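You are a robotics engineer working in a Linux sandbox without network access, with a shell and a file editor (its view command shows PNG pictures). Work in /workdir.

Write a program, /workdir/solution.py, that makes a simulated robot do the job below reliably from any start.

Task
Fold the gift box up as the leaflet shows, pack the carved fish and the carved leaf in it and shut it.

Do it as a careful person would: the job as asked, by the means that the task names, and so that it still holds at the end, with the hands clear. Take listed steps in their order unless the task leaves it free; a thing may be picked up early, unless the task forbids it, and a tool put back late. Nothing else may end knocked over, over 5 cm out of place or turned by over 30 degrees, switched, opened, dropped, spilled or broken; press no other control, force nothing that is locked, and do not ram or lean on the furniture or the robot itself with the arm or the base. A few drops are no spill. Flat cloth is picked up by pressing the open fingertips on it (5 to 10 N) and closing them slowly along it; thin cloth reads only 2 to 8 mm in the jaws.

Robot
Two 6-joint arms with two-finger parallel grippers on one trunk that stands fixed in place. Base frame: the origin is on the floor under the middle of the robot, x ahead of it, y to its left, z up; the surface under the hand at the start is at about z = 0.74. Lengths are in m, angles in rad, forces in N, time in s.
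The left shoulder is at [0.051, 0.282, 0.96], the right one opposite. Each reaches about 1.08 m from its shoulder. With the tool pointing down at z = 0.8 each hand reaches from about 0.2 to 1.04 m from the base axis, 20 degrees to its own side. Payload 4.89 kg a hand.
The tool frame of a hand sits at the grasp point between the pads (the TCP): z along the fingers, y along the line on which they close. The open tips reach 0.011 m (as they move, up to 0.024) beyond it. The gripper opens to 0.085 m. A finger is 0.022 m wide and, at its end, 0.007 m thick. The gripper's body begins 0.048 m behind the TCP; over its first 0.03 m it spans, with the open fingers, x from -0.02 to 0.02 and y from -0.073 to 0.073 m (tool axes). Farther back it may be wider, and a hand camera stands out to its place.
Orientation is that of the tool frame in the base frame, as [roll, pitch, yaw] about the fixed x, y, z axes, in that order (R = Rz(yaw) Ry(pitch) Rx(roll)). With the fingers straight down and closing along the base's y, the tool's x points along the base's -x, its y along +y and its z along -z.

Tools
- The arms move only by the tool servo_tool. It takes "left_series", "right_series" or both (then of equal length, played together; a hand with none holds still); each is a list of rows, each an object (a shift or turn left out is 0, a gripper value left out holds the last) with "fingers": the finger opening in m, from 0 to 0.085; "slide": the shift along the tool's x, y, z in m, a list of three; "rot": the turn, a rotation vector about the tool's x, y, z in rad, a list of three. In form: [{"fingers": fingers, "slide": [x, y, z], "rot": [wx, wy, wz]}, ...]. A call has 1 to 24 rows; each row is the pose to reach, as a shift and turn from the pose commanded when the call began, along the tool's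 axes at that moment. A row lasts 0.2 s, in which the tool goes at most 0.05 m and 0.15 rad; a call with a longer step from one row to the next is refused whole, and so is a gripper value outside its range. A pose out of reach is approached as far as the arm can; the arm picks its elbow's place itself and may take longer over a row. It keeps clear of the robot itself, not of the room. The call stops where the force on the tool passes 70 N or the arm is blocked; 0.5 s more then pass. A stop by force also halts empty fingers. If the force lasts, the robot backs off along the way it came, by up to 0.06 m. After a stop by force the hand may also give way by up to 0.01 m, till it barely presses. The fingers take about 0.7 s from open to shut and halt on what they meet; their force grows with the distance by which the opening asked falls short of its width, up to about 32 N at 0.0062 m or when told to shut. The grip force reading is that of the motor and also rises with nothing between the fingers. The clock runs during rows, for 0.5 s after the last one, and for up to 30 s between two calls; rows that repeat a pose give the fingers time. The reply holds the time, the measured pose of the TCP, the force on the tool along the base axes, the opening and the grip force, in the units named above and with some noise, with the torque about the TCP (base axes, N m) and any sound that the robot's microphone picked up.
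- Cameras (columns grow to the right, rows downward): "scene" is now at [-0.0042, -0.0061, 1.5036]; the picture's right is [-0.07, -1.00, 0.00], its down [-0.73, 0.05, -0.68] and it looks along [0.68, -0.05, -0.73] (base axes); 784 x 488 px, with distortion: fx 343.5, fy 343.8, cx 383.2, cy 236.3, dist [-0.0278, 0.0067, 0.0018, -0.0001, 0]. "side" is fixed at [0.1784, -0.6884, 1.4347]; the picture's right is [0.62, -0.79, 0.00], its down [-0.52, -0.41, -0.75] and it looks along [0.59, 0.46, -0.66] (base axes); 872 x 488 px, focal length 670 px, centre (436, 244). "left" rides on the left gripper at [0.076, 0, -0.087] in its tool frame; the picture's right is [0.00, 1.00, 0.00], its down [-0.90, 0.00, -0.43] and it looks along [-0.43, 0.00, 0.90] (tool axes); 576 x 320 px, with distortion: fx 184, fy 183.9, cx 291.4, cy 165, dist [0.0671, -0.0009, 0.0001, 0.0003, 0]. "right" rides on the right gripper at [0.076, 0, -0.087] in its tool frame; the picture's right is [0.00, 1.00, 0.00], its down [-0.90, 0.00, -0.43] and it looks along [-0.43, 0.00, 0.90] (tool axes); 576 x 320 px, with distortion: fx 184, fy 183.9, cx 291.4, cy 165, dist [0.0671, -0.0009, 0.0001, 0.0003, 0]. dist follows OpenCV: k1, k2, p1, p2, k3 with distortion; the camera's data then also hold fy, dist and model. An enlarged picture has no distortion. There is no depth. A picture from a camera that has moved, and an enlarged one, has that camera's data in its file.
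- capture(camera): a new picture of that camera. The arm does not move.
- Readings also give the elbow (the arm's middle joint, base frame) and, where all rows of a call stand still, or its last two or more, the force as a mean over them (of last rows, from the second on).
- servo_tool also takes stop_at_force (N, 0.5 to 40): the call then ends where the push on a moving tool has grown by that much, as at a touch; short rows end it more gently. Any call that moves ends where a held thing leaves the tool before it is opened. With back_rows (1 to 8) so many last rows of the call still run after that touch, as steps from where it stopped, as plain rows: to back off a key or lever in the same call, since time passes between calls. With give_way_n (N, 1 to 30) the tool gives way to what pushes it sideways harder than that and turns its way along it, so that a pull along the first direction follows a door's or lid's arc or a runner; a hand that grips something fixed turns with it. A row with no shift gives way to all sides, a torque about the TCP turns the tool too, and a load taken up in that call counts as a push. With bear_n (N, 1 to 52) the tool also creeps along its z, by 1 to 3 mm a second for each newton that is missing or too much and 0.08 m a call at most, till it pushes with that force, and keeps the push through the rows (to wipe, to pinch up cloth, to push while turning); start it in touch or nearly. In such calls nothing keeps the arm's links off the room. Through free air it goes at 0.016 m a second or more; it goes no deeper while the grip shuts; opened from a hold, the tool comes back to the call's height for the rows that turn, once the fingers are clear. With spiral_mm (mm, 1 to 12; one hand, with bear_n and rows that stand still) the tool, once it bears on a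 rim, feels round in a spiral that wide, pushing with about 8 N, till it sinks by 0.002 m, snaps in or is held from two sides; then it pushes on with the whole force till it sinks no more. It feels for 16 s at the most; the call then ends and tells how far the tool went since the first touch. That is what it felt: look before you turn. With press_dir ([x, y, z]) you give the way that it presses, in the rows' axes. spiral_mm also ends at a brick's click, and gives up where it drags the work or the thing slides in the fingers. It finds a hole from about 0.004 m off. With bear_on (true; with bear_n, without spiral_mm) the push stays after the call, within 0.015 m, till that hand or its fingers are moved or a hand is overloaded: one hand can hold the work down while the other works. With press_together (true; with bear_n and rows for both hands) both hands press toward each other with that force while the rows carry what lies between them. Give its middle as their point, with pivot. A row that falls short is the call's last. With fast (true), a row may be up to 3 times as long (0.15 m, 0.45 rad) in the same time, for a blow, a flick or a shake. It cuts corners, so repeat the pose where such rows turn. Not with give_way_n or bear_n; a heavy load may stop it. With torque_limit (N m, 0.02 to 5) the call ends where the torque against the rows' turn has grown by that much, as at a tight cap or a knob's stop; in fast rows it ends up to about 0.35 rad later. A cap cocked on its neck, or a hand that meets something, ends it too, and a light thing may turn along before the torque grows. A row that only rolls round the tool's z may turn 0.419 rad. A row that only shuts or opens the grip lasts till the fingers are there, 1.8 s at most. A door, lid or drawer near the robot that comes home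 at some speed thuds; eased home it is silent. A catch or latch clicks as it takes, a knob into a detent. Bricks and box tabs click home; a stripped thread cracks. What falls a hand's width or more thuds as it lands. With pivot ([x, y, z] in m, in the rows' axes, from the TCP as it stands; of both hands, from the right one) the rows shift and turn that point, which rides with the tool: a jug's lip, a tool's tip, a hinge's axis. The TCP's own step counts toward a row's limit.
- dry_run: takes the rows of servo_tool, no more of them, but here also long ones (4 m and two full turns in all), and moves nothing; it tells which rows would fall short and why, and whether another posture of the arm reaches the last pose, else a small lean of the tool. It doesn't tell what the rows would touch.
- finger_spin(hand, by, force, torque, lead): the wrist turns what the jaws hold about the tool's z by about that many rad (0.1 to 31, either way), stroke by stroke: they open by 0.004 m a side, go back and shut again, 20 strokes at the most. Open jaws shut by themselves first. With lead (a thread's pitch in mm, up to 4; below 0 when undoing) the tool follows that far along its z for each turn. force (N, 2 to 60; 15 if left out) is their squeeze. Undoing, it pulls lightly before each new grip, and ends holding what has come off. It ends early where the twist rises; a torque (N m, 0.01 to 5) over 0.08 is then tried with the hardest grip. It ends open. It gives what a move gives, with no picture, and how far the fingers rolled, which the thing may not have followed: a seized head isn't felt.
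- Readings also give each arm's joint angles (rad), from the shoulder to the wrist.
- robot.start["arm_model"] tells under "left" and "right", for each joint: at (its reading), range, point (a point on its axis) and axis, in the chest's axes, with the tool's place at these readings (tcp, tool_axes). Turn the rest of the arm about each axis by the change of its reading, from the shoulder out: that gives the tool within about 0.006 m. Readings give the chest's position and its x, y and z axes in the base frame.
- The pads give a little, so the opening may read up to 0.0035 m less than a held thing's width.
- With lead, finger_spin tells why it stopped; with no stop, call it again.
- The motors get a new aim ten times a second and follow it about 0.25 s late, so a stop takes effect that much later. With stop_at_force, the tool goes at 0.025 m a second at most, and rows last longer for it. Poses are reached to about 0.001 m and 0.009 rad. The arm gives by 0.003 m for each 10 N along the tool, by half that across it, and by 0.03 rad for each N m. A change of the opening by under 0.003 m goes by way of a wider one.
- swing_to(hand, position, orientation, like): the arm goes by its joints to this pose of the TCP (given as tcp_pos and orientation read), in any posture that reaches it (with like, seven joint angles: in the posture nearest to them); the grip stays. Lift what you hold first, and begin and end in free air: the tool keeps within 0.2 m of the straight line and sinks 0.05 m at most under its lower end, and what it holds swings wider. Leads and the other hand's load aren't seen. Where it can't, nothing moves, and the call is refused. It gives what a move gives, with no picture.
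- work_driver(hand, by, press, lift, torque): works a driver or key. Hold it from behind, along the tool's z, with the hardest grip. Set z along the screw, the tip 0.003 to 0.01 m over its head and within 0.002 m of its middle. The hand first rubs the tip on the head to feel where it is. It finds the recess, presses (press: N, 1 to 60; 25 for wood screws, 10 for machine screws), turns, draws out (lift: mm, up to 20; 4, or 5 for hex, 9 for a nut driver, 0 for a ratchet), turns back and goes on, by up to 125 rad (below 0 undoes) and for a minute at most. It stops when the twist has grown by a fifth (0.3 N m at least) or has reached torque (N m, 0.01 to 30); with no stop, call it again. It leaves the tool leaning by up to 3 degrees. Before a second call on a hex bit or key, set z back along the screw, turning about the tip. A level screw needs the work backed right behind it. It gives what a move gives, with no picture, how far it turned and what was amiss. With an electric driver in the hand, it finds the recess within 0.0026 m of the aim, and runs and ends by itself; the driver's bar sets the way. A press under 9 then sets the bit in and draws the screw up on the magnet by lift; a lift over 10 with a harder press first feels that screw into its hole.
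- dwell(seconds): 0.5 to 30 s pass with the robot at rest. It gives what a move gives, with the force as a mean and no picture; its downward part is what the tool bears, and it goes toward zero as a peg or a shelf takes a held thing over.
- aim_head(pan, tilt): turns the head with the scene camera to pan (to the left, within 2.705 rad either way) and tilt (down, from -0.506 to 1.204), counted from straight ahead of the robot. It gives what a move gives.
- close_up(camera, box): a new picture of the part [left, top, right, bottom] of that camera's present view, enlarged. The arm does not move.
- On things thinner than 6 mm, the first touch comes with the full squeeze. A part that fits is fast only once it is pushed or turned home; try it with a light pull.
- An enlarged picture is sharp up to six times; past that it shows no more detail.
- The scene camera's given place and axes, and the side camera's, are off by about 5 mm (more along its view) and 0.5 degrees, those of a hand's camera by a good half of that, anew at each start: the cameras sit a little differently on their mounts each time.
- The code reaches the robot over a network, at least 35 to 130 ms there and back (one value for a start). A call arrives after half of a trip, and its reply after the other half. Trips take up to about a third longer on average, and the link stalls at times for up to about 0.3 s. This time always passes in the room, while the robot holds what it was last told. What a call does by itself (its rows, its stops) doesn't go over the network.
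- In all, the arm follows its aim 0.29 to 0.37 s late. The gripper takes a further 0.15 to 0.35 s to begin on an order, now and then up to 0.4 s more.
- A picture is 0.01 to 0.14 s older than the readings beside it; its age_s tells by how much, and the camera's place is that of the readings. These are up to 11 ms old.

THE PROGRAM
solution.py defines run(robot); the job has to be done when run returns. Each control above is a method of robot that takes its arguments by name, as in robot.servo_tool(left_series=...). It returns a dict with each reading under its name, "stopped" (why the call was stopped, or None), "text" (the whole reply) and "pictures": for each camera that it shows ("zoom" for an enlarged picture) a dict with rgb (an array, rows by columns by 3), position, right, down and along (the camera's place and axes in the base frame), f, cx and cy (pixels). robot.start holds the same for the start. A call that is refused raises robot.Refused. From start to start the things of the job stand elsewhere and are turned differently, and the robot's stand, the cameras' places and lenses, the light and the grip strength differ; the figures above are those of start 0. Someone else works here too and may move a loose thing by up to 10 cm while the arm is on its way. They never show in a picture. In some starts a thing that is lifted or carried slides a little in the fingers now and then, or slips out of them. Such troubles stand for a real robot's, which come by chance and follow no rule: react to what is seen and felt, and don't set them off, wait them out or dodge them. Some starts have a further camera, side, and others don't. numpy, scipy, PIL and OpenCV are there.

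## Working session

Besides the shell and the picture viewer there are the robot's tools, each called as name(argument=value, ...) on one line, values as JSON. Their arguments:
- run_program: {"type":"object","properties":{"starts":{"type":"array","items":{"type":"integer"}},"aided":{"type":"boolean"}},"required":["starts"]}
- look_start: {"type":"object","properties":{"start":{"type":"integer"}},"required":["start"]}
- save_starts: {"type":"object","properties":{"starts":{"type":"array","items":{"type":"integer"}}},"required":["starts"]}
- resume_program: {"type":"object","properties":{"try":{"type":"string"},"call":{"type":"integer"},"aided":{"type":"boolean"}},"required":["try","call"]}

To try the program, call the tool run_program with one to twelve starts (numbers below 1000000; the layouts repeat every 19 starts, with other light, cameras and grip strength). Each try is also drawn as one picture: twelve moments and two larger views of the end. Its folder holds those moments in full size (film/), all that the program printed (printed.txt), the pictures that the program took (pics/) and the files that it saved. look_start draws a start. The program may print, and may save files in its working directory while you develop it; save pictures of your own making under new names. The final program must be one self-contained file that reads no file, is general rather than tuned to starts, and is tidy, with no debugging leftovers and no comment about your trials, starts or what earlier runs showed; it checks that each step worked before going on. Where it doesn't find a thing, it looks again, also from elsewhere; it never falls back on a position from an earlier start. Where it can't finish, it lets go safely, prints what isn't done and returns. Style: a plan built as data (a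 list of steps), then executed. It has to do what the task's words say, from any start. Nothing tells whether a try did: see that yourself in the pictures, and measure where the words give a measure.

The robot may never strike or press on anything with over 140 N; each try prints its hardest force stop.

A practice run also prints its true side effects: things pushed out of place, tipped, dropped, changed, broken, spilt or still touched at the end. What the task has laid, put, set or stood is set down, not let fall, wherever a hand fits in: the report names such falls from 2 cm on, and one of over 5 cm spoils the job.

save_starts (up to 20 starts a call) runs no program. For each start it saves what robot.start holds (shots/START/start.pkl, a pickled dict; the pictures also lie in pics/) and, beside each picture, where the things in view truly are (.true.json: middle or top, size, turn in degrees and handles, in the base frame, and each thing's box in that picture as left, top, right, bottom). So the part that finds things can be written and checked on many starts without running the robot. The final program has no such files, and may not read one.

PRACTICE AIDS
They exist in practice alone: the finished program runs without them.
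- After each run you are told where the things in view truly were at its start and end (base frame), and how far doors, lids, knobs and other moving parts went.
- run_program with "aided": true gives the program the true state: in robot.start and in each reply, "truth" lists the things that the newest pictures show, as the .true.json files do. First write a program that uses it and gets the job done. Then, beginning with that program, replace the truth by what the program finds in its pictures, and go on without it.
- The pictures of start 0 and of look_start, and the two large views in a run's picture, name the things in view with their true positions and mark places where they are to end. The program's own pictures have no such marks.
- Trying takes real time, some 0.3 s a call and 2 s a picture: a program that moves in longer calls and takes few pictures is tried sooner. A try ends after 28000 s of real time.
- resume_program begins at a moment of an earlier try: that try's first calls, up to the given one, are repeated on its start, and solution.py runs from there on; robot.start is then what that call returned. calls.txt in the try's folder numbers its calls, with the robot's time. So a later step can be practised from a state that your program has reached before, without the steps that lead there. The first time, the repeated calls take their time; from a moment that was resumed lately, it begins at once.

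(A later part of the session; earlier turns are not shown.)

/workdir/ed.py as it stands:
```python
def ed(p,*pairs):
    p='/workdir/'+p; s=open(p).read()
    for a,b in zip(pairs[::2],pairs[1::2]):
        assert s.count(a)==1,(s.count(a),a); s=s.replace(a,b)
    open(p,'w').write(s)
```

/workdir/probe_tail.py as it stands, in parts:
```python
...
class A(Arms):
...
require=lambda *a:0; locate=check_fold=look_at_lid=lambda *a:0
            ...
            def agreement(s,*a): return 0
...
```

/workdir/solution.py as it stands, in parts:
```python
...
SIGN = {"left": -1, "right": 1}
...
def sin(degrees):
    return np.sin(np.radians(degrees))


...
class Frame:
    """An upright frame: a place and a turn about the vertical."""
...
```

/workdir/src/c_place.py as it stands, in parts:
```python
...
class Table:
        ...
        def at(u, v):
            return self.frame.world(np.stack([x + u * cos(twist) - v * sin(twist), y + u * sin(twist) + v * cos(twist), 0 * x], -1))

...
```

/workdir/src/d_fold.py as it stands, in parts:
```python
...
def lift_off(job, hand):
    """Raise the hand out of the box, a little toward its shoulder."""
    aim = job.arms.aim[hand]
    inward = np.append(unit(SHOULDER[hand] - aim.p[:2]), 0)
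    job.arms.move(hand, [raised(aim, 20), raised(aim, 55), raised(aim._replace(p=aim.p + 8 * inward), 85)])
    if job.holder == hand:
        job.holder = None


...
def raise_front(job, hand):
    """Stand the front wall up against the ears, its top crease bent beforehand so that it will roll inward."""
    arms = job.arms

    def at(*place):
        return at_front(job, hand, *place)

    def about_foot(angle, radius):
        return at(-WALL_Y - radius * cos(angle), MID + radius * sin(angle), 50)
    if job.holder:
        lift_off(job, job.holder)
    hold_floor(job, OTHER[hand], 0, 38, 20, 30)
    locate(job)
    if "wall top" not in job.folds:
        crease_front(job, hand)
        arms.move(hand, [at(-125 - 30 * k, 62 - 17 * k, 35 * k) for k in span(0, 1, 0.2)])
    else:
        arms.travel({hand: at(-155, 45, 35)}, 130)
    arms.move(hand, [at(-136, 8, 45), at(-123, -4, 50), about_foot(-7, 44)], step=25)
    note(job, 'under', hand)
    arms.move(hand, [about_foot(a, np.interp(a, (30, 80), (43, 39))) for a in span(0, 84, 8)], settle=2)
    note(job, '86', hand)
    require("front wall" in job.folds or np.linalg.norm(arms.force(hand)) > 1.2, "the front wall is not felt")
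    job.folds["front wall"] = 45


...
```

```bash
cd /workdir && cat src/g_shut.py src/z_main.py; cat build.py; cat ed.py; cat probe_tail.py
```

```text
# ---------------------------------------------------------------- shutting

def leaning(hand, lean=30.0):
    """Fingers closing along the box's x and leaning to the hand's side, the camera toward the robot."""
    return turn(EY, lean * SIGN[hand]) @ pointing_down(-90)


def on_lid(along, ajar, above=MID):
    """(y, z) on the lid, along from its hinge, when it is ajar by that angle."""
    return WALL_Y - along * cos(ajar) + above * sin(ajar), MID + WALL + along * sin(ajar) + above * cos(ajar)


def at_rim(job, hand, y, z, pitch=22.0):
    """The lowest rear corner of the shut fingers over the front wall, across from the other hand."""
    s = SIGN[hand]
    return job.box.pose((-s * 36, y, z), turn(EX, pitch) @ leaning(hand), 0, (-PAD_HALF, -s * PAD_THICK))


def at_lid(job, hand, y, z, pitch=0.0, x=50.0, lean=17.0, toe=0.0, gap=58.0):
    """The lowest front corner of the inner fingertip."""
    s = SIGN[hand]
    R = turn(EX, pitch) @ turn(EZ, -s * toe) @ leaning(hand, lean)
    return job.box.pose((s * x, y, z), R, gap, (PAD_HALF, s * gap / 2))


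def astride_lid(job, hand, ajar, squeeze=0.0):
    """The end of the inner fingertip on the lid's front edge, where the lid cannot push the box away."""
    y, z = on_lid(LID + 0.5, ajar)
    folded, slope = np.clip(squeeze / 0.6, 0, 1), 56 - ajar
    return at_lid(job, hand, y - 11 * cos(slope), z - 11 * sin(slope), 14 - 8 * folded + 0.8 * slope,
                  53.5 - 25 * squeeze, 31 + 4 * folded, 3 * folded)


def look_at_lid(job):
    """See whether the lid lies back, or stands ajar with its wings in the tray."""
    states = [(angle, 0, 43) for angle in (36, 46)] + [(46, angle, 47) for angle in (12, 24)]
    states += [(90, angle, 87) for angle in (40, 52, 64, 76, 88)]
    states = [{**job.folds, "back wall": back, "lid": lid, "left wing": wing, "right wing": wing} for back, lid, wing in states]
    view = job.eyes.close_up(surroundings(job.box))
    note(job, f'lid {[view.agreement(job.box, folds) for folds in states]}')
    job.folds = max(states, key=lambda folds: view.agreement(job.box, folds))
    locate(job)


def wings_are_in(job):
    return job.folds["back wall"] == 90


def bring_tray(job, hand):
    """Put the open tray back where it was folded, if it has strayed."""
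    park(job)
    look_at_lid(job)
    if not wings_are_in(job) and not stands_at(job, job.home):
        slide_tray(job, hand, job.home)


def press_rim(job, hand):
    """Hold the tray down by its front wall."""
    arms = job.arms
    arms.move(hand, [at_rim(job, hand, -54, z) for z in (120, 60)])
    arms.move(hand, [at_rim(job, hand, -54, 42)], step=5, settle=2)
    note(job, 'rim', hand, (-11, 7))
    require(arms.force(hand)[2] > 5, "the front wall is not felt")
    job.holder = hand


def lower_lid(job, hand):
    """Sweep the lid forward from behind, and step over onto its front edge."""
    arms = job.arms
    arms.move(hand, [at_lid(job, hand, 110, 220)] + [at_lid(job, hand, 222, z, x=-20) for z in (200, 80)])
    edge = [on_back(WALL + LID, a, MID) for a in span(35, 88, 6)]
    arms.move(hand, [at_lid(job, hand, y, z - 20, x=np.interp(y, (110, 190), (50, -20))) for y, z in edge]
              + [at_lid(job, hand, *on_lid(104 + 12 * k, 85 - 29 * k), -20 * k) for k in span(0, 1, 0.2)], settle=2)
    note(job, '56', hand, (11, 29))
    arms.move(hand, [at_lid(job, hand, *on_lid(LID + 12, 54), -20)], step=5, settle=4)
    note(job, 'over', hand, (11, 29))
    arms.move(hand, [astride_lid(job, hand, 56)], step=8, settle=6)
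    note(job, 'on top', hand, (11, 29))
    push = arms.force(hand) @ job.box.R
    require(push[2] > max(push[1], 0.8), "the lid's edge is not under the fingertip")


def tuck_wings(job, hand):
    """Squeeze both wings in with the outer fingers while the inner ones lower the lid between the sides."""
    arms = job.arms

    def leaving(h, x, z):
        return arms.aim[h]._replace(p=arms.aim[h].p + job.box.R @ (SIGN[h] * x, 0, z))
    arms.move(hand, [at_rim(job, hand, y, z) for y, z in ((-60, 56), (-80, 90), (-80, 190))]
              + [raised(astride_lid(job, hand, 56), z) for z in (70, 15, 0)], settle=1)
    job.holder = None
    note(job, 'both', HANDS)
    arms.move_both({h: [astride_lid(job, h, 56, k) for k in span(0.1, 1, 0.1)] for h in HANDS}, settle=2)
    note(job, 'squeezed', HANDS)
    arms.move_both({h: [astride_lid(job, h, a, 1) for a in span(53, 42, 3)] for h in HANDS}, settle=2)
    note(job, '42', HANDS)
    require(sum(arms.force(h)[2] for h in HANDS) < 9, "a wing is caught on the rim")
    arms.move_both({h: [astride_lid(job, h, a, 1) for a in span(39, 24, 3)] for h in HANDS}, settle=2)
    note(job, '24', HANDS)
    arms.move_both({h: [leaving(h, *away) for away in ((7, 0), (14, 1), (30, 20))] for h in HANDS})
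    arms.move_both({h: [at_lid(job, h, -25, 165, x=105, lean=30)] for h in HANDS}, settle=1)
    look_at_lid(job)
    require(wings_are_in(job), "the lid springs open again")


def tuck_flap(job, hand):
    """Push the flap in behind the front wall while the other hand backs the box and presses the lid down."""
    arms, closer = job.arms, OTHER[hand]
    box = job.box.shifted((0, 3, 0))

    def backing(ajar, behind=0.0, up=0.0):
        """The rear fingertip behind the back wall, the front one on the lid."""
        pitch = -ajar - 8
        return box.pose((0, WALL_Y + 2 + behind, 36 + up), turn(EX, pitch) @ outward(closer), FULL_GAP, (0, -SIGN[closer] * FULL_GAP / 2))

    def tucking(y, z=57):
        return box.pose((0, y, z), turn(EX, 15) @ pointing_down(-90), 0, (-PAD_HALF, 0))
    arms.move(hand, [tucking(-90, 140), tucking(-72, 105)])
    arms.move(closer, [backing(28, 20, 70), backing(28, 20), backing(27)], settle=1)
    note(job, 'backed', HANDS)
    arms.move(hand, [tucking(*spot) for spot in ((-68, 90), (-62, 80), (-55, 73), (-51, 66), (-51, 57))], step=6, settle=2)
    note(job, 'tucked', HANDS)
    arms.move(closer, [backing(a) for a in span(24, 11, 2.5)], settle=2)
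    note(job, '11', HANDS)
    arms.move(hand, [tucking(-78), tucking(-100, 100)])
    arms.move(closer, [backing(a) for a in span(9, -2, 2.5)], settle=2)
    note(job, 'shut', HANDS)
    arms.move(closer, [backing(4, 5, 5), backing(4, 10, 70)], settle=2)
    note(job, 'free', HANDS)
    park(job)
    job.folds.update({"lid": 90, "flap": 90, "left wing": 90, "right wing": 90})
    check_shut(job, hand)


def check_shut(job, hand):
    """No wing may stand out as seen from the head, nor the lid stand up as seen from the side."""
    for side in HANDS:
        check_fold(job, side + " wing", 43)
    job.arms.travel({hand: job.box.pose((SIGN[hand] * 150, 30, 125), leaning(hand, 50), FULL_GAP)}, 150, settle=1)
    view = job.eyes.look(hand)
    park(job, [hand])
    scores = {ajar: view.agreement(job.box, {**job.folds, "lid": 90 - ajar}) - 15 * ajar for ajar in (0, 2, 4, 6, 9, 12)}
    note(job, f'ajar {scores}')
    require(max(scores, key=scores.get) < 5, "the lid stands ajar")


# ---------------------------------------------------------------- the plan

class Job:
    """The robot and what is known of the work."""

    def __init__(self, robot):
        self.robot, self.arms, self.eyes = robot, Arms(robot), Eyes(robot)
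        self.table = self.box = self.home = self.holder = None
        self.folds, self.packed = {}, []


# A step that follows on begins where the step before it ends, so that one is repeated with it.
Step = namedtuple("Step", "name action arguments tries follows_on unless", defaults=(3, False, lambda job: False))

PLAN = [
    Step("bring the blank to the table's edge", bring_blank, ()),
    Step("raise the right side", raise_side, ("right",)),
    Step("raise the left side", raise_side, ("left",)),
    Step("fold the left back ear in", fold_ear, ("left", "back")),
    Step("fold the left front ear in", fold_ear, ("left", "front")),
    Step("fold the right back ear in", fold_ear, ("right", "back")),
    Step("fold the right front ear in", fold_ear, ("right", "front")),
    Step("raise the front wall", raise_front, ("right",)),
    Step("roll the front wall over the ears", roll_front, ("right",), follows_on=True),
    Step("lock its tabs in the slots", lock_tabs, ("right",), follows_on=True),
    Step("raise the back wall", raise_back, ("left",)),
    Step("fold the lid's flap in", fold_flap, ("right",), follows_on=True),
    Step("fold the lid's wings in", fold_wings, ("right",), follows_on=True),
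    Step("pack the fish", pack, ("left", "fish", 37), tries=8),
    Step("pack the leaf", pack, ("left", "leaf", -37), tries=8),
    Step("bring the tray to its place", bring_tray, ("right",)),
    Step("hold the tray", press_rim, ("left",), follows_on=True, unless=wings_are_in),
    Step("lower the lid", lower_lid, ("right",), follows_on=True, unless=wings_are_in),
    Step("tuck the wings in", tuck_wings, ("left",), follows_on=True, unless=wings_are_in),
    Step("tuck the flap in and shut the lid", tuck_flap, ("left",), follows_on=True),
]


def stand_clear(job):
    """Let go of everything, the holding hand last, and take the hands out of the way."""
    arms = job.arms
    for hand in sorted(HANDS, key=lambda hand: hand == job.holder):
        with suppress(StepFailed, job.robot.Refused):
            if arms.gap(hand) > arms.aim[hand].gap + 30:        # a carving is in the jaws
                touch_down(job, hand, 24)
            if arms.gap(hand) > arms.aim[hand].gap + 1:
                arms.set_gap(hand, arms.gap(hand) + 12, settle=2)
            pose = arms.measured(hand)
            arms.move(hand, [pose._replace(p=pose.p - 70 * pose.R[:, 2])], step=15)
        with suppress(StepFailed, job.robot.Refused):
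            park(job, [hand])
    job.holder = None


def carry_out(job, plan):
    index, failures = 0, Counter()
    while index < len(plan):
        step = plan[index]
        try:
            if not step.unless(job):
                step.action(job, *step.arguments)
            index += 1
        except (StepFailed, job.robot.Refused) as trouble:
            print(f"Could not {step.name}: {trouble}.")
            stand_clear(job)
            failures[index] += 1
            if failures[index] == step.tries:
                print("Not done: " + "; ".join(left.name for left in plan[index:]) + ".")
                return
            while index and plan[index].follows_on:
                index -= 1
    print("The box is folded, packed and shut.")


def run(robot):
    carry_out(Job(robot), PLAN)
"""build.py final | build.py dev [LAST] | build.py res RUN FIRST [LAST]   (env LOOK=0 drops truth pictures)"""
import sys,glob,base64,pickle,os
parts=[open(f).read() for f in sorted(glob.glob('src/*.py'))]
m=sys.argv[1]
if m=='final':
    text=''.join(l for l in ''.join(parts).splitlines(True) if not l.lstrip().startswith('note(')); assert 'note(' not in text
    open('solution.py','w').write(text); compile(text,'s','exec'); sys.exit()
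state='';first=0;last=None
if m=='dev' and len(sys.argv)>2: last=int(sys.argv[2])
if m=='res':
    run=glob.glob(f'runs/{sys.argv[2]}*')[0]; first=int(sys.argv[3]); last=int(sys.argv[4]) if len(sys.argv)>4 else None
    b=open(f'{run}/state{int(os.environ.get("ST",first)):02d}.pkl','rb').read(); state=base64.b64encode(b).decode(); print('resume',run,'call',pickle.loads(b)['n'])
cfg=f'STATE={state!r}\nFIRST={first}\nLAST={last}\nLOOK={os.environ.get("LOOK","1")}\n'
open('solution.py','w').write(parts[0]+cfg+open('dev_head.py').read()+''.join(parts[1:])+(f"FAULTS={os.environ['FAULTS']}\n"+open('faults.py').read() if 'FAULTS' in os.environ else '')+open('dev_tail.py').read())
compile(open('solution.py').read(),'s','exec')
def ed(p,*pairs):
    p='/workdir/'+p; s=open(p).read()
    for a,b in zip(pairs[::2],pairs[1::2]):
        assert s.count(a)==1,(s.count(a),a); s=s.replace(a,b)
    open(p,'w').write(s)
import traceback,time
note=lambda *a,**k:0
class A(Arms):
    def __init__(s,d): s.reply=d; s.aim={h:s.measured(h) for h in HANDS}; s.log=[]; s.heard=''
    def _play(s,rows,**o):
        ln=[f for f in traceback.extract_stack() if f.name not in('_play','move','move_both','travel','feel','set_gap','follow')][-1]
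        for r in rows: s.aim.update(r); s.log.append((dict(s.aim),f'{ln.name}:{ln.lineno}'))
    def force(s,h): return np.zeros(3)
    def gap(s,h): return 9
    def tip(s,h,c=0): return s.aim[h].p
    def press(s,*a): pass
require=lambda *a:0; locate=check_fold=look_at_lid=lambda *a:0
HF=hold_floor
def run(robot):
    global hold_floor
    out=open('log.txt','w'); job=Job(robot); park(job); real=job.arms
    def dry(log,tag,every=3):
        log=log[::every]; res=[]; k=0; t0=time.time()
        while k<len(log):
            part=log[k:k+21]; first=part[0][0]
            rows=[{h:first[h]._replace(p=first[h].p+(0,-SIGN[h]*120,60)) for h in HANDS}]+[r for r,_ in part]
            try: r=robot.dry_run(**{h+'_series':[real._relative(h,row[h]) for row in rows] for h in HANDS}); t=r['text']
            except robot.Refused as e: t='REFUSED '+str(e)
            m=[int(x) for x in re.findall(r'row (\d+)',t)]
            if 'short by' in t or 'REFUSED' in t: res.append((part[max(0,m[0]-2)][1] if m else '',k,t[:330]))
            elif not hasattr(dry,'shown'): dry.shown=1; out.write('OK looks like: '+t+'\n')
            k+=21
        res and out.write(f'{tag} ({time.time()-t0:.0f}s) '+''.join(f'\n    {x}' for x in res)+'\n'); out.flush()
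    def new(x,y):
        J=Job.__new__(Job); J.arms=A(real.reply); J.holder=None; J.folds={}; J.box=Frame((x,y,740),-90); return J
    for x,y in [(510,-10),(510,-90),(510,-170),(560,-250),(560,0),(640,-10),(640,-220)]:
        J=new(x,y); J.home=J.box; J.folds={'back wall':0}
        class E: 
            def look(s,h): return s
            def agreement(s,*a): return 0
        J.eyes=E(); J.arms.heard='click click'
        for i,st in enumerate(PLAN):
            if i and st.action is not pack: J.arms.log=[]; st.action(J,*st.arguments); dry(J.arms.log,f'{x} {y} {i}',2 if i>6 else 5)
```

```bash
cd /workdir && cp -r src bak/src_048 && cat > /tmp/e.py <<'EOF'
import sys; sys.path.insert(0,'/workdir')
from ed import ed
ed('src/d_fold.py','aim.p + 8 * inward','aim.p + 25 * inward',
   'MID + radius * sin(angle), 50)','MID + radius * sin(angle), np.interp(angle, (0, 40), (46, 50)))',
   '[at(-136, 8, 45), at(-123, -4, 50),','[at(-136, 8, 40), at(-123, -4, 44),')
ed('src/g_shut.py','nor the lid stand up as seen from the side.','nor the lid or its flap as seen from the side.',
   '< 5, "the lid stands ajar")\n','< 5, "the lid stands ajar")\n    require(view.agreement(job.box, {**job.folds, "flap": 40}) < scores[0] + 100, "the flap stands out")\n')
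ed('probe_tail.py','(0,-SIGN[h]*120,60)','(25,-SIGN[h]*50,0)',
   'def new(x,y):','def new(x,y,yaw):','Frame((x,y,740),-90)','Frame((x,y,740),yaw)',
   'for x,y in [(510,-10),(510,-90),(510,-170),(560,-250),(560,0),(640,-10),(640,-220)]:','for x,y,yaw in [(510,-170,-97),(508,-160,-88),(560,-252,-90),(592,-252,-90),(600,-232,-90),(636,-202,-90),(636,-202,-85)]:',
   'J=new(x,y)','J=new(x,y,yaw)')
EOF
python3 /tmp/e.py && python3 build.py final && cp solution.py bak/final_049_untested.py && cat src/b_see.py src/c_place.py
```

```text
# ---------------------------------------------------------------- the shape of the box

CARD, MID = 3.0, 1.5    # thickness of the card and height of its creases
SIDE_X, WALL_Y, EAR_Y, WING_X, BLANK_X = 86.5, 66.5, 63.3, 82.3, 131.8
WALL, LID = 45.0, 123.0
OVERHANG_Y = 92.0       # from the table's edge to the middle of the box while it is folded

Panel = namedtuple("Panel", "parent way outline")       # the outline begins on the crease


def strip(y0, x0, y1, x1):
    return [(x0, y0), (x1, y1), (-x1, y1), (-x0, y0)]


INSIDE = strip(-58, 85, 62, 85)     # the floor between the raised walls
PANELS = {
    "floor": Panel(None, EY, strip(-WALL_Y, SIDE_X, WALL_Y, SIDE_X)),
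    "front wall": Panel("floor", -EY, strip(-WALL_Y, 88, -111.6, 88)),
    "wall top": Panel("front wall", -EY, strip(-111.6, 84, -118.4, 84)),
    "inner wall": Panel("wall top", -EY, strip(-118.4, 81.5, -161.6, 81.5)),
    "back wall": Panel("floor", EY, strip(WALL_Y, SIDE_X, 111.5, SIDE_X)),
    "lid": Panel("back wall", EY, strip(111.5, WING_X, 234.5, WING_X)),
    "flap": Panel("lid", EY, strip(234.5, 77, 271.5, 65.5)),
}
for side, s in SIGN.items():
    for name, parent, way, outline in (
            ("side", "floor", s * EX, [(SIDE_X, -EAR_Y), (BLANK_X, -EAR_Y), (BLANK_X, EAR_Y), (SIDE_X, EAR_Y)]),
            ("front ear", side + " side", -EY, [(90, -EAR_Y), (130, -EAR_Y), (130, -101), (120, -121.3), (90, -121.3)]),
            ("back ear", side + " side", EY, [(90, EAR_Y), (130, EAR_Y), (130, 96), (120, 115), (90, 115)]),
            ("tab", "inner wall", -EY, [(31, -161.6), (31, -164.6), (65, -164.6), (65, -161.6)]),
            ("wing", "lid", s * EX, [(WING_X, 118.5), (97, 125), (107, 137.5), (119.3, 159), (119.3, 214), (WING_X, 228)])):
        PANELS[f"{side} {name}"] = Panel(parent, way, [(s * x, y) for x, y in outline])


def creases(name):
    """The creases between a panel and the floor, each named after the panel that it carries."""
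    return [name] + creases(PANELS[name].parent) if PANELS[name].parent else []


def slabs(folds):
    """The corners of every panel in the box frame when the creases are bent by these angles."""
    result = []
    for name, panel in PANELS.items():
        corners = np.array([(x, y, z) for x, y in panel.outline for z in (0, CARD)], float)
        for crease in creases(name):
            pivot = (*PANELS[crease].outline[0], MID)
            corners = (corners - pivot) @ turn(np.cross(PANELS[crease].way, EZ), folds.get(crease, 0)).T + pivot
        result.append(corners)
    return result


def painted(shape, point_sets):
    """A mask of the convex hulls of these sets of (column, row) points."""
    mask = np.zeros(shape, np.uint8)
    for points in point_sets:
        cv2.fillConvexPoly(mask, cv2.convexHull(np.round(16 * points).astype(np.int32)), 1, shift=4)
    return mask


def sampled(image, pixels):
    return ndimage.map_coordinates(image.astype(np.float32), [pixels[..., 1], pixels[..., 0]], order=1)


# ---------------------------------------------------------------- seeing

MOUNT_DOUBT = {"scene": (4, 4, 6, 0.4, 0.4, 0.4), "left": (2, 2, 3, 0.2, 0.2, 0.2), "right": (2, 2, 3, 0.2, 0.2, 0.2)}


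class View:
    """A picture. Its hues, red and blue, are in per cent against green and counted from the table's."""

    def __init__(self, eyes, camera, picture):
        self.eyes, self.camera, self.picture = eyes, camera, picture
        logs = 100 * np.log(cv2.GaussianBlur(picture["rgb"].astype(np.float32), (0, 0), 0.8) + 4)
        hues = np.dstack([logs[..., 0] - logs[..., 1], logs[..., 2] - logs[..., 1], logs[..., 1]])
        green = (hues[..., 0] < -13) & (hues[..., 1] < -2) & (hues[..., 2] > 400)
        if green.mean() > 0.03:
            eyes.table_hues[camera] = np.median(hues[green], axis=0)
        red, blue, light = np.moveaxis(hues - eyes.table_hues[camera], 2, 0)
        lit, warm, purple = light > -110, red - blue, red + blue
        self.red, self.light, self.shape = red, light, red.shape
        self.table = lit & (red < 11) & (abs(blue) < 9)
        self.grey = ~self.table & (warm < 24)
        self.card = lit & (red > 25) & (red < 55) & (blue < -8) & (purple > 8) & (purple < 30)
        self.carving = {        # the woods differ little from the card, so several limits are tried
            "fish": [(light > -60) & (purple > 6) & (purple < 28) & (warm > 24) & (warm < most) for most in (44, 48, 52, 56)],
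            "leaf": [lit & (warm > 30) & (warm < 80) & (purple > least) & (purple < 58) for least in (24, 28, 32)]}

    def project(self, points, mount=None):
        """Pixels of these points; mount is the shift and turn by which the camera is off its given place."""
        lens, mount = self.picture, self.eyes.mounts[self.camera] if mount is None else mount
        seen = (points - 1000 * np.array(lens["position"])) @ np.array([lens["right"], lens["down"], lens["along"]]).T
        seen = (seen - mount[:3]) @ Rotation.from_rotvec(mount[3:], degrees=True).as_matrix()
        x, y = (np.clip(seen[..., i] / np.maximum(seen[..., 2], 1), -3, 3) for i in (0, 1))
        k1, k2, p1, p2, k3 = lens.get("dist", np.zeros(5))
        r2 = x * x + y * y
        radial = 1 + r2 * (k1 + r2 * (k2 + r2 * k3))
        u = x * radial + 2 * p1 * x * y + p2 * (r2 + 2 * x * x)
        v = y * radial + 2 * p2 * x * y + p1 * (r2 + 2 * y * y)
        return np.stack([lens["cx"] + lens["f"] * u, lens["cy"] + lens.get("fy", lens["f"]) * v], -1) - 0.5

    def outline(self, box, folds):
        """Silhouette points of the panels that are flat or square, and the way out of it in the picture."""
        panels = slabs(folds)
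        pixels = [self.project(box.world(corners)) for corners in panels]
        points, normals = [], []
        for name, corners, at in zip(PANELS, panels, pixels):
            if any(folds.get(crease, 0) % 90 for crease in creases(name)):
                continue
            hull = cv2.convexHull(at.astype(np.float32), returnPoints=False)[:, 0]
            for a, b in zip(hull, np.roll(hull, -1)):
                count = int(np.linalg.norm(corners[b] - corners[a]) / 5)
                if count > 1 and np.linalg.norm(at[b] - at[a]) > 4:
                    points += list(np.linspace(corners[a], corners[b], count + 1)[1:-1])
                    normals += [unit((at[b] - at[a])[::-1] * (1, -1))] * (count - 1)
        points, normals = np.array(points), np.array(normals)
        free = sampled(1 - painted(self.shape, pixels), self.project(box.world(points)) + 4 * normals) > 0.9
        return points[free], normals[free]

    def edges(self, box, folds, reach):
        """Silhouette points, their normals, and the pixels within reach at which the card ends.

        It gives way to the table's hue or, beyond the table, to something darker.
        """
        points, normals = self.outline(box, folds)
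        steps = np.arange(-reach - 3, reach + 4)
        pixels = self.project(box.world(points))
        card, table, red, light = (sampled(image, pixels[:, None] + steps[:, None] * normals[:, None])
                                   for image in (self.card, self.table, self.red, self.light))
        on_table, darker = table[:, 5:] > 0.5, (light[:, :-5] - light[:, 5:] > 25) & (points[:, 1:2] < -OVERHANG_Y)
        halfway = (light[:, :-5] + light[:, 5:]) / 2
        before = np.where(on_table, red[:, 2:-3] - 18.5, light[:, 2:-3] - halfway)
        after = np.where(on_table, red[:, 3:-2] - 18.5, light[:, 3:-2] - halfway)
        crossing = (card[:, :-5] > 0.5) & (on_table | darker) & (before > 0) & (after <= 0)
        offsets = np.where(crossing, steps[2:-3] + before / np.maximum(before - after, 1e-3), np.inf)
        offset = offsets[np.arange(len(points)), abs(offsets).argmin(axis=1)]
        found = np.isfinite(offset)
        return points[found], normals[found], pixels[found] + offset[found, None] * normals[found]

    def agreement(self, box, folds):
        """Pixels of card less pixels of table within the silhouette."""
        inside = painted(self.shape, [self.project(box.world(corners)) for corners in slabs(folds)]) > 0
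        return int(self.card[inside].sum()) - int(self.table[inside].sum())


class Chart:
    """A square grid on a level plane; its columns run along the base's x and its rows along y."""

    def __init__(self, middle, radius, cell):
        self.cell, self.corner = cell, np.asarray(middle, float) - (radius, radius, 0)
        steps = np.arange(0, 2 * radius + cell / 2, cell)
        self.points = self.corner + np.dstack([*np.meshgrid(steps, steps), np.zeros((len(steps),) * 2)])

    def of(self, view, image):
        return sampled(image, view.project(self.points))

    def read(self, values, points):
        return sampled(values, (points - self.corner)[..., :2] / self.cell)

    def covered(self, pieces):
        return painted(self.points.shape[:2], [(piece - self.corner)[:, :2] / self.cell for piece in pieces]) > 0

    def distances(self, taken):
        """How far each cell is from the taken ones; within them it is negative."""
        return self.cell * (ndimage.distance_transform_edt(~taken) - ndimage.distance_transform_edt(taken))

    def match(self, values, pattern, yaws, border):
        """The frame at which pattern(yaw), a list of convex pieces, best covers the positive values."""
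        best = (-np.inf, None)
        for yaw in yaws:
            pieces = [piece[:, :2] / self.cell for piece in pattern(yaw)]
            half = int(max(abs(piece).max() for piece in pieces)) + border + 1
            inside = painted((2 * half + 1,) * 2, [piece + half for piece in pieces])
            stencil = 2.0 * inside - ndimage.binary_dilation(inside, iterations=border)
            scores = cv2.filter2D(values, -1, stencil / abs(stencil).sum(), borderType=cv2.BORDER_CONSTANT)
            if scores.max() > best[0]:
                best = scores.max(), Frame(self.points.reshape(-1, 3)[scores.argmax()], yaw)
        return best


class Eyes:
    """Takes the pictures, fits the box to them and learns how the cameras sit on their mounts."""

    def __init__(self, robot):
        self.robot = robot
        self.mounts = {camera: np.zeros(6) for camera in MOUNT_DOUBT}
        self.table_hues = {camera: np.array([-22.0, -11.0, 490.0]) for camera in MOUNT_DOUBT}
        self.newest = {}

    def look(self, camera):
        self.newest[camera] = View(self, camera, self.robot.capture(camera=camera)["pictures"][camera])
        return self.newest[camera]

    def close_up(self, points):
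        """An enlarged picture from the head that takes in these points."""
        whole = self.newest.get("scene") or self.look("scene")
        pixels, size = whole.project(np.asarray(points, float)), np.array(whole.shape[::-1])
        half = size * np.clip((np.ptp(pixels, axis=0) / size).max(), 1 / 6, 1) / 2
        middle = np.clip((pixels.min(axis=0) + pixels.max(axis=0)) / 2, half, size - half)
        reply = self.robot.close_up(camera="scene", box=[*map(float, middle - half), *map(float, middle + half)])
        return View(self, "scene", reply["pictures"]["zoom"])

    def search(self, view, folds, near, radius, yaws):
        """Where the box roughly is, by its silhouette as the camera casts it on the table; and how surely."""
        eye = 1000 * np.array(view.picture["position"]) - near

        def cast(yaw):
            turned = [corners @ turn(EZ, yaw).T for corners in slabs(folds)]
            return [eye + (corners - eye) * eye[2] / (eye[2] - corners[:, 2:]) for corners in turned]
        chart = Chart(near, radius, 4)
        return chart.match(chart.of(view, view.card) - chart.of(view, view.table), cast, yaws, 5)

    def fit(self, views, box, folds, reaches=(16, 8, 4, 3)):
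        """Fit the box to its edges in the views; give it with the length of edge, in mm, that fits in each.

        Views from several cameras also tell how these sit on their mounts.
        """
        cameras = sorted({view.camera for view in views})
        doubt = {camera: np.array(MOUNT_DOUBT[camera]) for camera in cameras} if len(cameras) > 1 else {}

        def unpack(values):
            mounts = {camera: doubt[camera] * row for camera, row in zip(doubt, values[3:].reshape(-1, 6))}
            return Frame((values[0], values[1], TABLE_Z), values[2]), mounts

        def misses(values):
            frame, mounts = unpack(values)
            return [((view.project(frame.world(points), mounts.get(view.camera)) - pixels) * normals).sum(axis=1)
                    for view, (points, normals, pixels) in zip(views, edges)]

        def costs(values, scale):
            miss = np.concatenate(misses(values))
            return np.concatenate([miss / np.sqrt(1 + (miss / scale) ** 2) ** 0.9, (values[:3] - guess) / 30, 2 * values[3:]])
        guess = np.array([*box.origin[:2], box.yaw])
        values = np.concatenate([guess] + [self.mounts[camera] / doubt[camera] for camera in doubt])
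        for reach in reaches:
            edges = [view.edges(box, folds, reach) for view in views]
            values = optimize.least_squares(costs, values, args=(reach / 3,), max_nfev=25).x
            box, mounts = unpack(values)
            self.mounts.update(mounts)
        return box, [5 * int((abs(miss) < 1.5).sum()) for miss in misses(values)]


# ---------------------------------------------------------------- bringing the blank to the table's edge

SHOULDER = {"left": np.array([60.0, 420.0]), "right": np.array([60.0, -420.0])}
REACH = 880.0           # from the shoulder, with the fingers pointing down
TABLE_RIM = 12.0        # bare wood between the table's edge and its green top
CAGE_GAP = 50.0


class Table:
    """The table as the head sees it: a frame on its near edge, and the room around the things on it."""

    def __init__(self, view, box):
        self.chart = chart = Chart((750, 0, TABLE_Z), 600, 4)
        green = ndimage.binary_opening(chart.of(view, view.table) > 0.5, iterations=2)
        rows = np.flatnonzero(green.sum(axis=1) > 30)
        if len(rows) < 50:
            raise StepFailed("the table is not seen")
        edge = chart.points[rows, green[rows].argmax(axis=1)]
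        slope, offset = stats.siegelslopes(edge[:, 0], edge[:, 1])
        self.frame = Frame((offset - chart.cell / 2 - TABLE_RIM, 0, TABLE_Z), -90 - np.degrees(np.arctan(slope)))
        blank = chart.covered(map(box.world, slabs({})))
        taken = ~green & ~ndimage.binary_dilation(blank) & (self.frame.local(chart.points)[..., 1] > TABLE_RIM + 6)
        taken = ndimage.binary_opening(taken, np.ones((4, 4)))
        labels = ndimage.label(ndimage.binary_opening(taken & (chart.of(view, view.grey) > 0.5)))[0]
        tall = (labels > 0) & (np.bincount(labels.ravel())[labels] * chart.cell ** 2 > 40000)   # leaflet and walls
        self.room, self.headroom = chart.distances(taken), chart.distances(tall)

    def route(self, box):
        """Frames through which the blank slides, clear of all else, to where it is best folded."""
        step = np.array([10.0, 10.0, 5.0])
        first = np.array([-100, OVERHANG_Y - 50, -180])
        x, y, twist = first[:, None, None, None] + step[:, None, None, None] * np.indices((56, 42, 72))

        def at(u, v):
            return self.frame.world(np.stack([x + u * cos(twist) - v * sin(twist), y + u * sin(twist) + v * cos(twist), 0 * x], -1))

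        def lack(values, spots, wanted):
            return np.maximum(wanted - np.min([self.chart.read(values, at(*spot)) for spot in spots], axis=0), 0)
        half = [(30, -165), (81, -162), (122, -120), (132, -80), (150, -35), (150, 0), (150, 35), (132, 65), (130, 98),
                (122, 130), (119, 165), (119, 214), (92, 245), (66, 272), (22, 272)]
        hands = [(-BLANK_X - PAD_HALF, 0), (BLANK_X + PAD_HALF, 0)]
        facing = np.where(cos(twist) > 0, 1, -1)
        faults = [lack(self.room, half + [(-u, v) for u, v in half], 24), lack(self.headroom, hands, 115),
                  np.maximum(60 - (y + 55 * cos(twist)), 0), np.maximum(150 * abs(sin(twist)) + 15 - y, 0)]
        faults += [np.maximum(np.linalg.norm(at(SIGN[hand] * facing * 150, 0)[..., :2] - SHOULDER[hand], axis=-1) - REACH, 0)
                   for hand in HANDS]
        toll = 0.2 + sum((fault / 6) ** 2 for fault in faults)

        fingers = [(s * u, v) for s in (-1, 1) for u, v in ((190, -80), (160, -30), (160, 20), (190, 80), (190, 115), (160, 160), (160, 230))]
        wrists = [(s * u, v) for s in (-1, 1) for u, v in ((230, 0), (230, 75), (130, 200))]
        unease = (abs(x - 30) / 4 + 3 * abs(twist) + 3 * toll
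                  + (lack(self.room, fingers, 8) / 1.5) ** 2 + (lack(self.headroom, wrists, 70) / 6) ** 2)
        way = np.where((abs(y - OVERHANG_Y) < 1) & (abs(twist) < 11), unease, np.inf)
        toll[[0, -1]] = toll[:, [0, -1]] = np.inf
        offsets = np.indices((3, 3, 3)).reshape(3, -1).T - 1
        lengths = np.linalg.norm(offsets, axis=1)
        for _ in range(90):
            way = np.minimum(way, toll + ndimage.grey_erosion(way, structure=-lengths.reshape(3, 3, 3), mode="wrap"))

        start = (np.array([*self.frame.local(box.origin)[:2], wrap(box.yaw - self.frame.yaw)]) - first) / step
        nodes = [np.clip(np.round(start).astype(int), (1, 1, 0), np.array(way.shape) - (2, 2, 0))]
        while True:
            here = tuple(nodes[-1] % way.shape)
            onward = way[tuple(((nodes[-1] + offsets) % way.shape).T)] + lengths + toll[here]
            if onward.min() > way[here] + 1e-6:
                break
            nodes.append(nodes[-1] + offsets[onward.argmin()])
        path = ndimage.uniform_filter1d(np.array([start] * 3 + nodes[1:] + nodes[-1:] * 3), 5, axis=0, mode="nearest")
        return [Frame(self.frame.world((u, v, 0)), self.frame.yaw + angle) for u, v, angle in first + step * path]


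def outward(hand):
    """Fingers down and closing along the box's y, the camera on the hand's own side."""
    return pointing_down(90 - 90 * SIGN[hand])


def park(job, hands=HANDS, height=150):
    """Take the hands out of the head's view of the table."""
    job.arms.travel({hand: tip_pose((470, -SIGN[hand] * 420, TABLE_Z + 250), pointing_down(180), FULL_GAP)
                     for hand in hands}, height, step=48)


def find_blank(job):
    """Give the table as it is now, and find the blank from the head or else from a hand."""
    park(job)
    for camera in ("scene", "right", "left"):
        view = job.eyes.look(camera)
        sureness, box = job.eyes.search(view, {}, np.array([720, -100, TABLE_Z]), 500, range(0, 360, 5))
        if sureness > 0.6:
            job.box = job.eyes.fit([view], box, {}, (6, 3, 2))[0]
            return Table(job.eyes.newest["scene"], job.box)
    raise StepFailed("the blank is not seen")


def survey(job, views=()):
    """Fit the blank to pictures from both hands and the head; tell whether it lies still, where it was."""
    eyes = job.eyes
    views = [*views, eyes.look("left"), eyes.look("right"), eyes.close_up(surroundings(job.box))]
    mounts = dict(eyes.mounts)
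    box, lengths = eyes.fit(views, job.box, {}, (20, 10, 5, 3, 3))
    note(job, f'survey {lengths} {eyes.mounts}', box=box)
    if min(lengths[:-1]) < 200 or lengths[-1] < 350:
        eyes.mounts = mounts
        return False
    job.box = box
    return True


def surroundings(box, margin=30):
    return box.world([(x * (BLANK_X + margin), y, z) for x in (-1, 1)
                      for y, z in ((-165 - margin, 0), (272 + margin, 0), (200 + margin, 130))])


class Cage:
    """Both hands at the blank's side edges, two fingertips each, for as much of a route as the arms can follow."""

    def __init__(self, table, route):
        def leg(facing):
            return list(takewhile(lambda frame: facing * cos(frame.yaw - table.frame.yaw) > -0.06, route))

        def room(y):
            fingers, knuckles = (route[0].world([(x, y + v, 0) for x in (-160, -145, 145, 160) for v in (-half, half)])
                                 for half in (32, 70))
            return min(*table.chart.read(table.room, fingers), *table.chart.read(table.headroom, knuckles) - 20, 20)
        self.facing = max((1, -1), key=lambda facing: len(leg(facing)))
        self.frames = leg(self.facing)
        self.y = max((0, 8, -8, 16, -16), key=room)
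        self.heading = {}
        for hand in HANDS:
            heading = 90 - 90 * SIGN[hand] * self.facing
            beyond_wrist = max(cos(frame.yaw + heading) for frame in self.frames) > 0.7
            self.heading[hand] = heading + 180 * beyond_wrist

    def poses(self, frame, x, z, gap=CAGE_GAP):
        return {hand: frame.pose((SIGN[hand] * self.facing * (x + PAD_HALF), self.y, z), pointing_down(self.heading[hand]), gap)
                for hand in HANDS}

    def follow(self, arms, stations, **options):
        arms.move_both({hand: [self.poses(*station)[hand] for station in stations] for hand in HANDS}, **options)

    def slide(self, job):
        """Slide the blank along the frames; tell whether the fingers had it between them."""
        arms, box, wide, tight = job.arms, job.box, BLANK_X + 8, BLANK_X - 2.3
        self.follow(arms, [(box, wide, z) for z in (40, 12, 6, 3, 0.5)], settle=2)
        note(job, 'down', HANDS)
        caged = all(arms.force(hand)[2] < 4.5 for hand in HANDS)
        if caged:
            self.follow(arms, [(box, tight, 0.5)], step=3, settle=2)
            note(job, 'caged', HANDS)
            caged = self.facing * (arms.force("right") - arms.force("left")) @ box.R[:, 0] > 2.5
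        if caged:
            self.follow(arms, [(frame, tight, 0.5) for frame in self.frames], settle=2)
            job.box = self.frames[-1]
            note(job, 'moved', HANDS, look=True)
        self.follow(arms, [(job.box, wide - 2, z) for z in (0.5, 20)] + [(job.box, wide, 120, FULL_GAP)], settle=1)
        return caged


def bring_blank(job):
    """Slide and turn the blank until its front flaps reach over the table's edge, where a finger gets under them."""
    arms = job.arms
    for _ in range(8):
        table = find_blank(job)
        cage = Cage(table, table.route(job.box))
        arms.travel(cage.poses(job.box, BLANK_X + 8, 120, FULL_GAP), 120, step=48, settle=1)
        if not survey(job):
            continue
        job.table = table = Table(job.eyes.newest["scene"], job.box)
        route = table.route(job.box)
        rough, cage = cage, Cage(table, route)
        if (rough.facing, rough.heading) != (cage.facing, cage.heading) or not cage.slide(job) or len(cage.frames) < len(route):
            continue
        views = [job.eyes.look(hand) for hand in HANDS]
        for swing in (0, 65):
            arms.move_both({hand: [job.box.pose((SIGN[hand] * 150, 0, 120), pointing_down(-90 - swing * cos(cage.heading[hand])), FULL_GAP)]
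                            for hand in HANDS}, settle=1)
            if not swing:
                views += [job.eyes.look(hand) for hand in HANDS]
        if survey(job, views) and np.linalg.norm(route[-1].local(job.box.origin)) < 11:
            job.home = job.box
            return
    raise StepFailed("the blank does not come to the table's edge")
```

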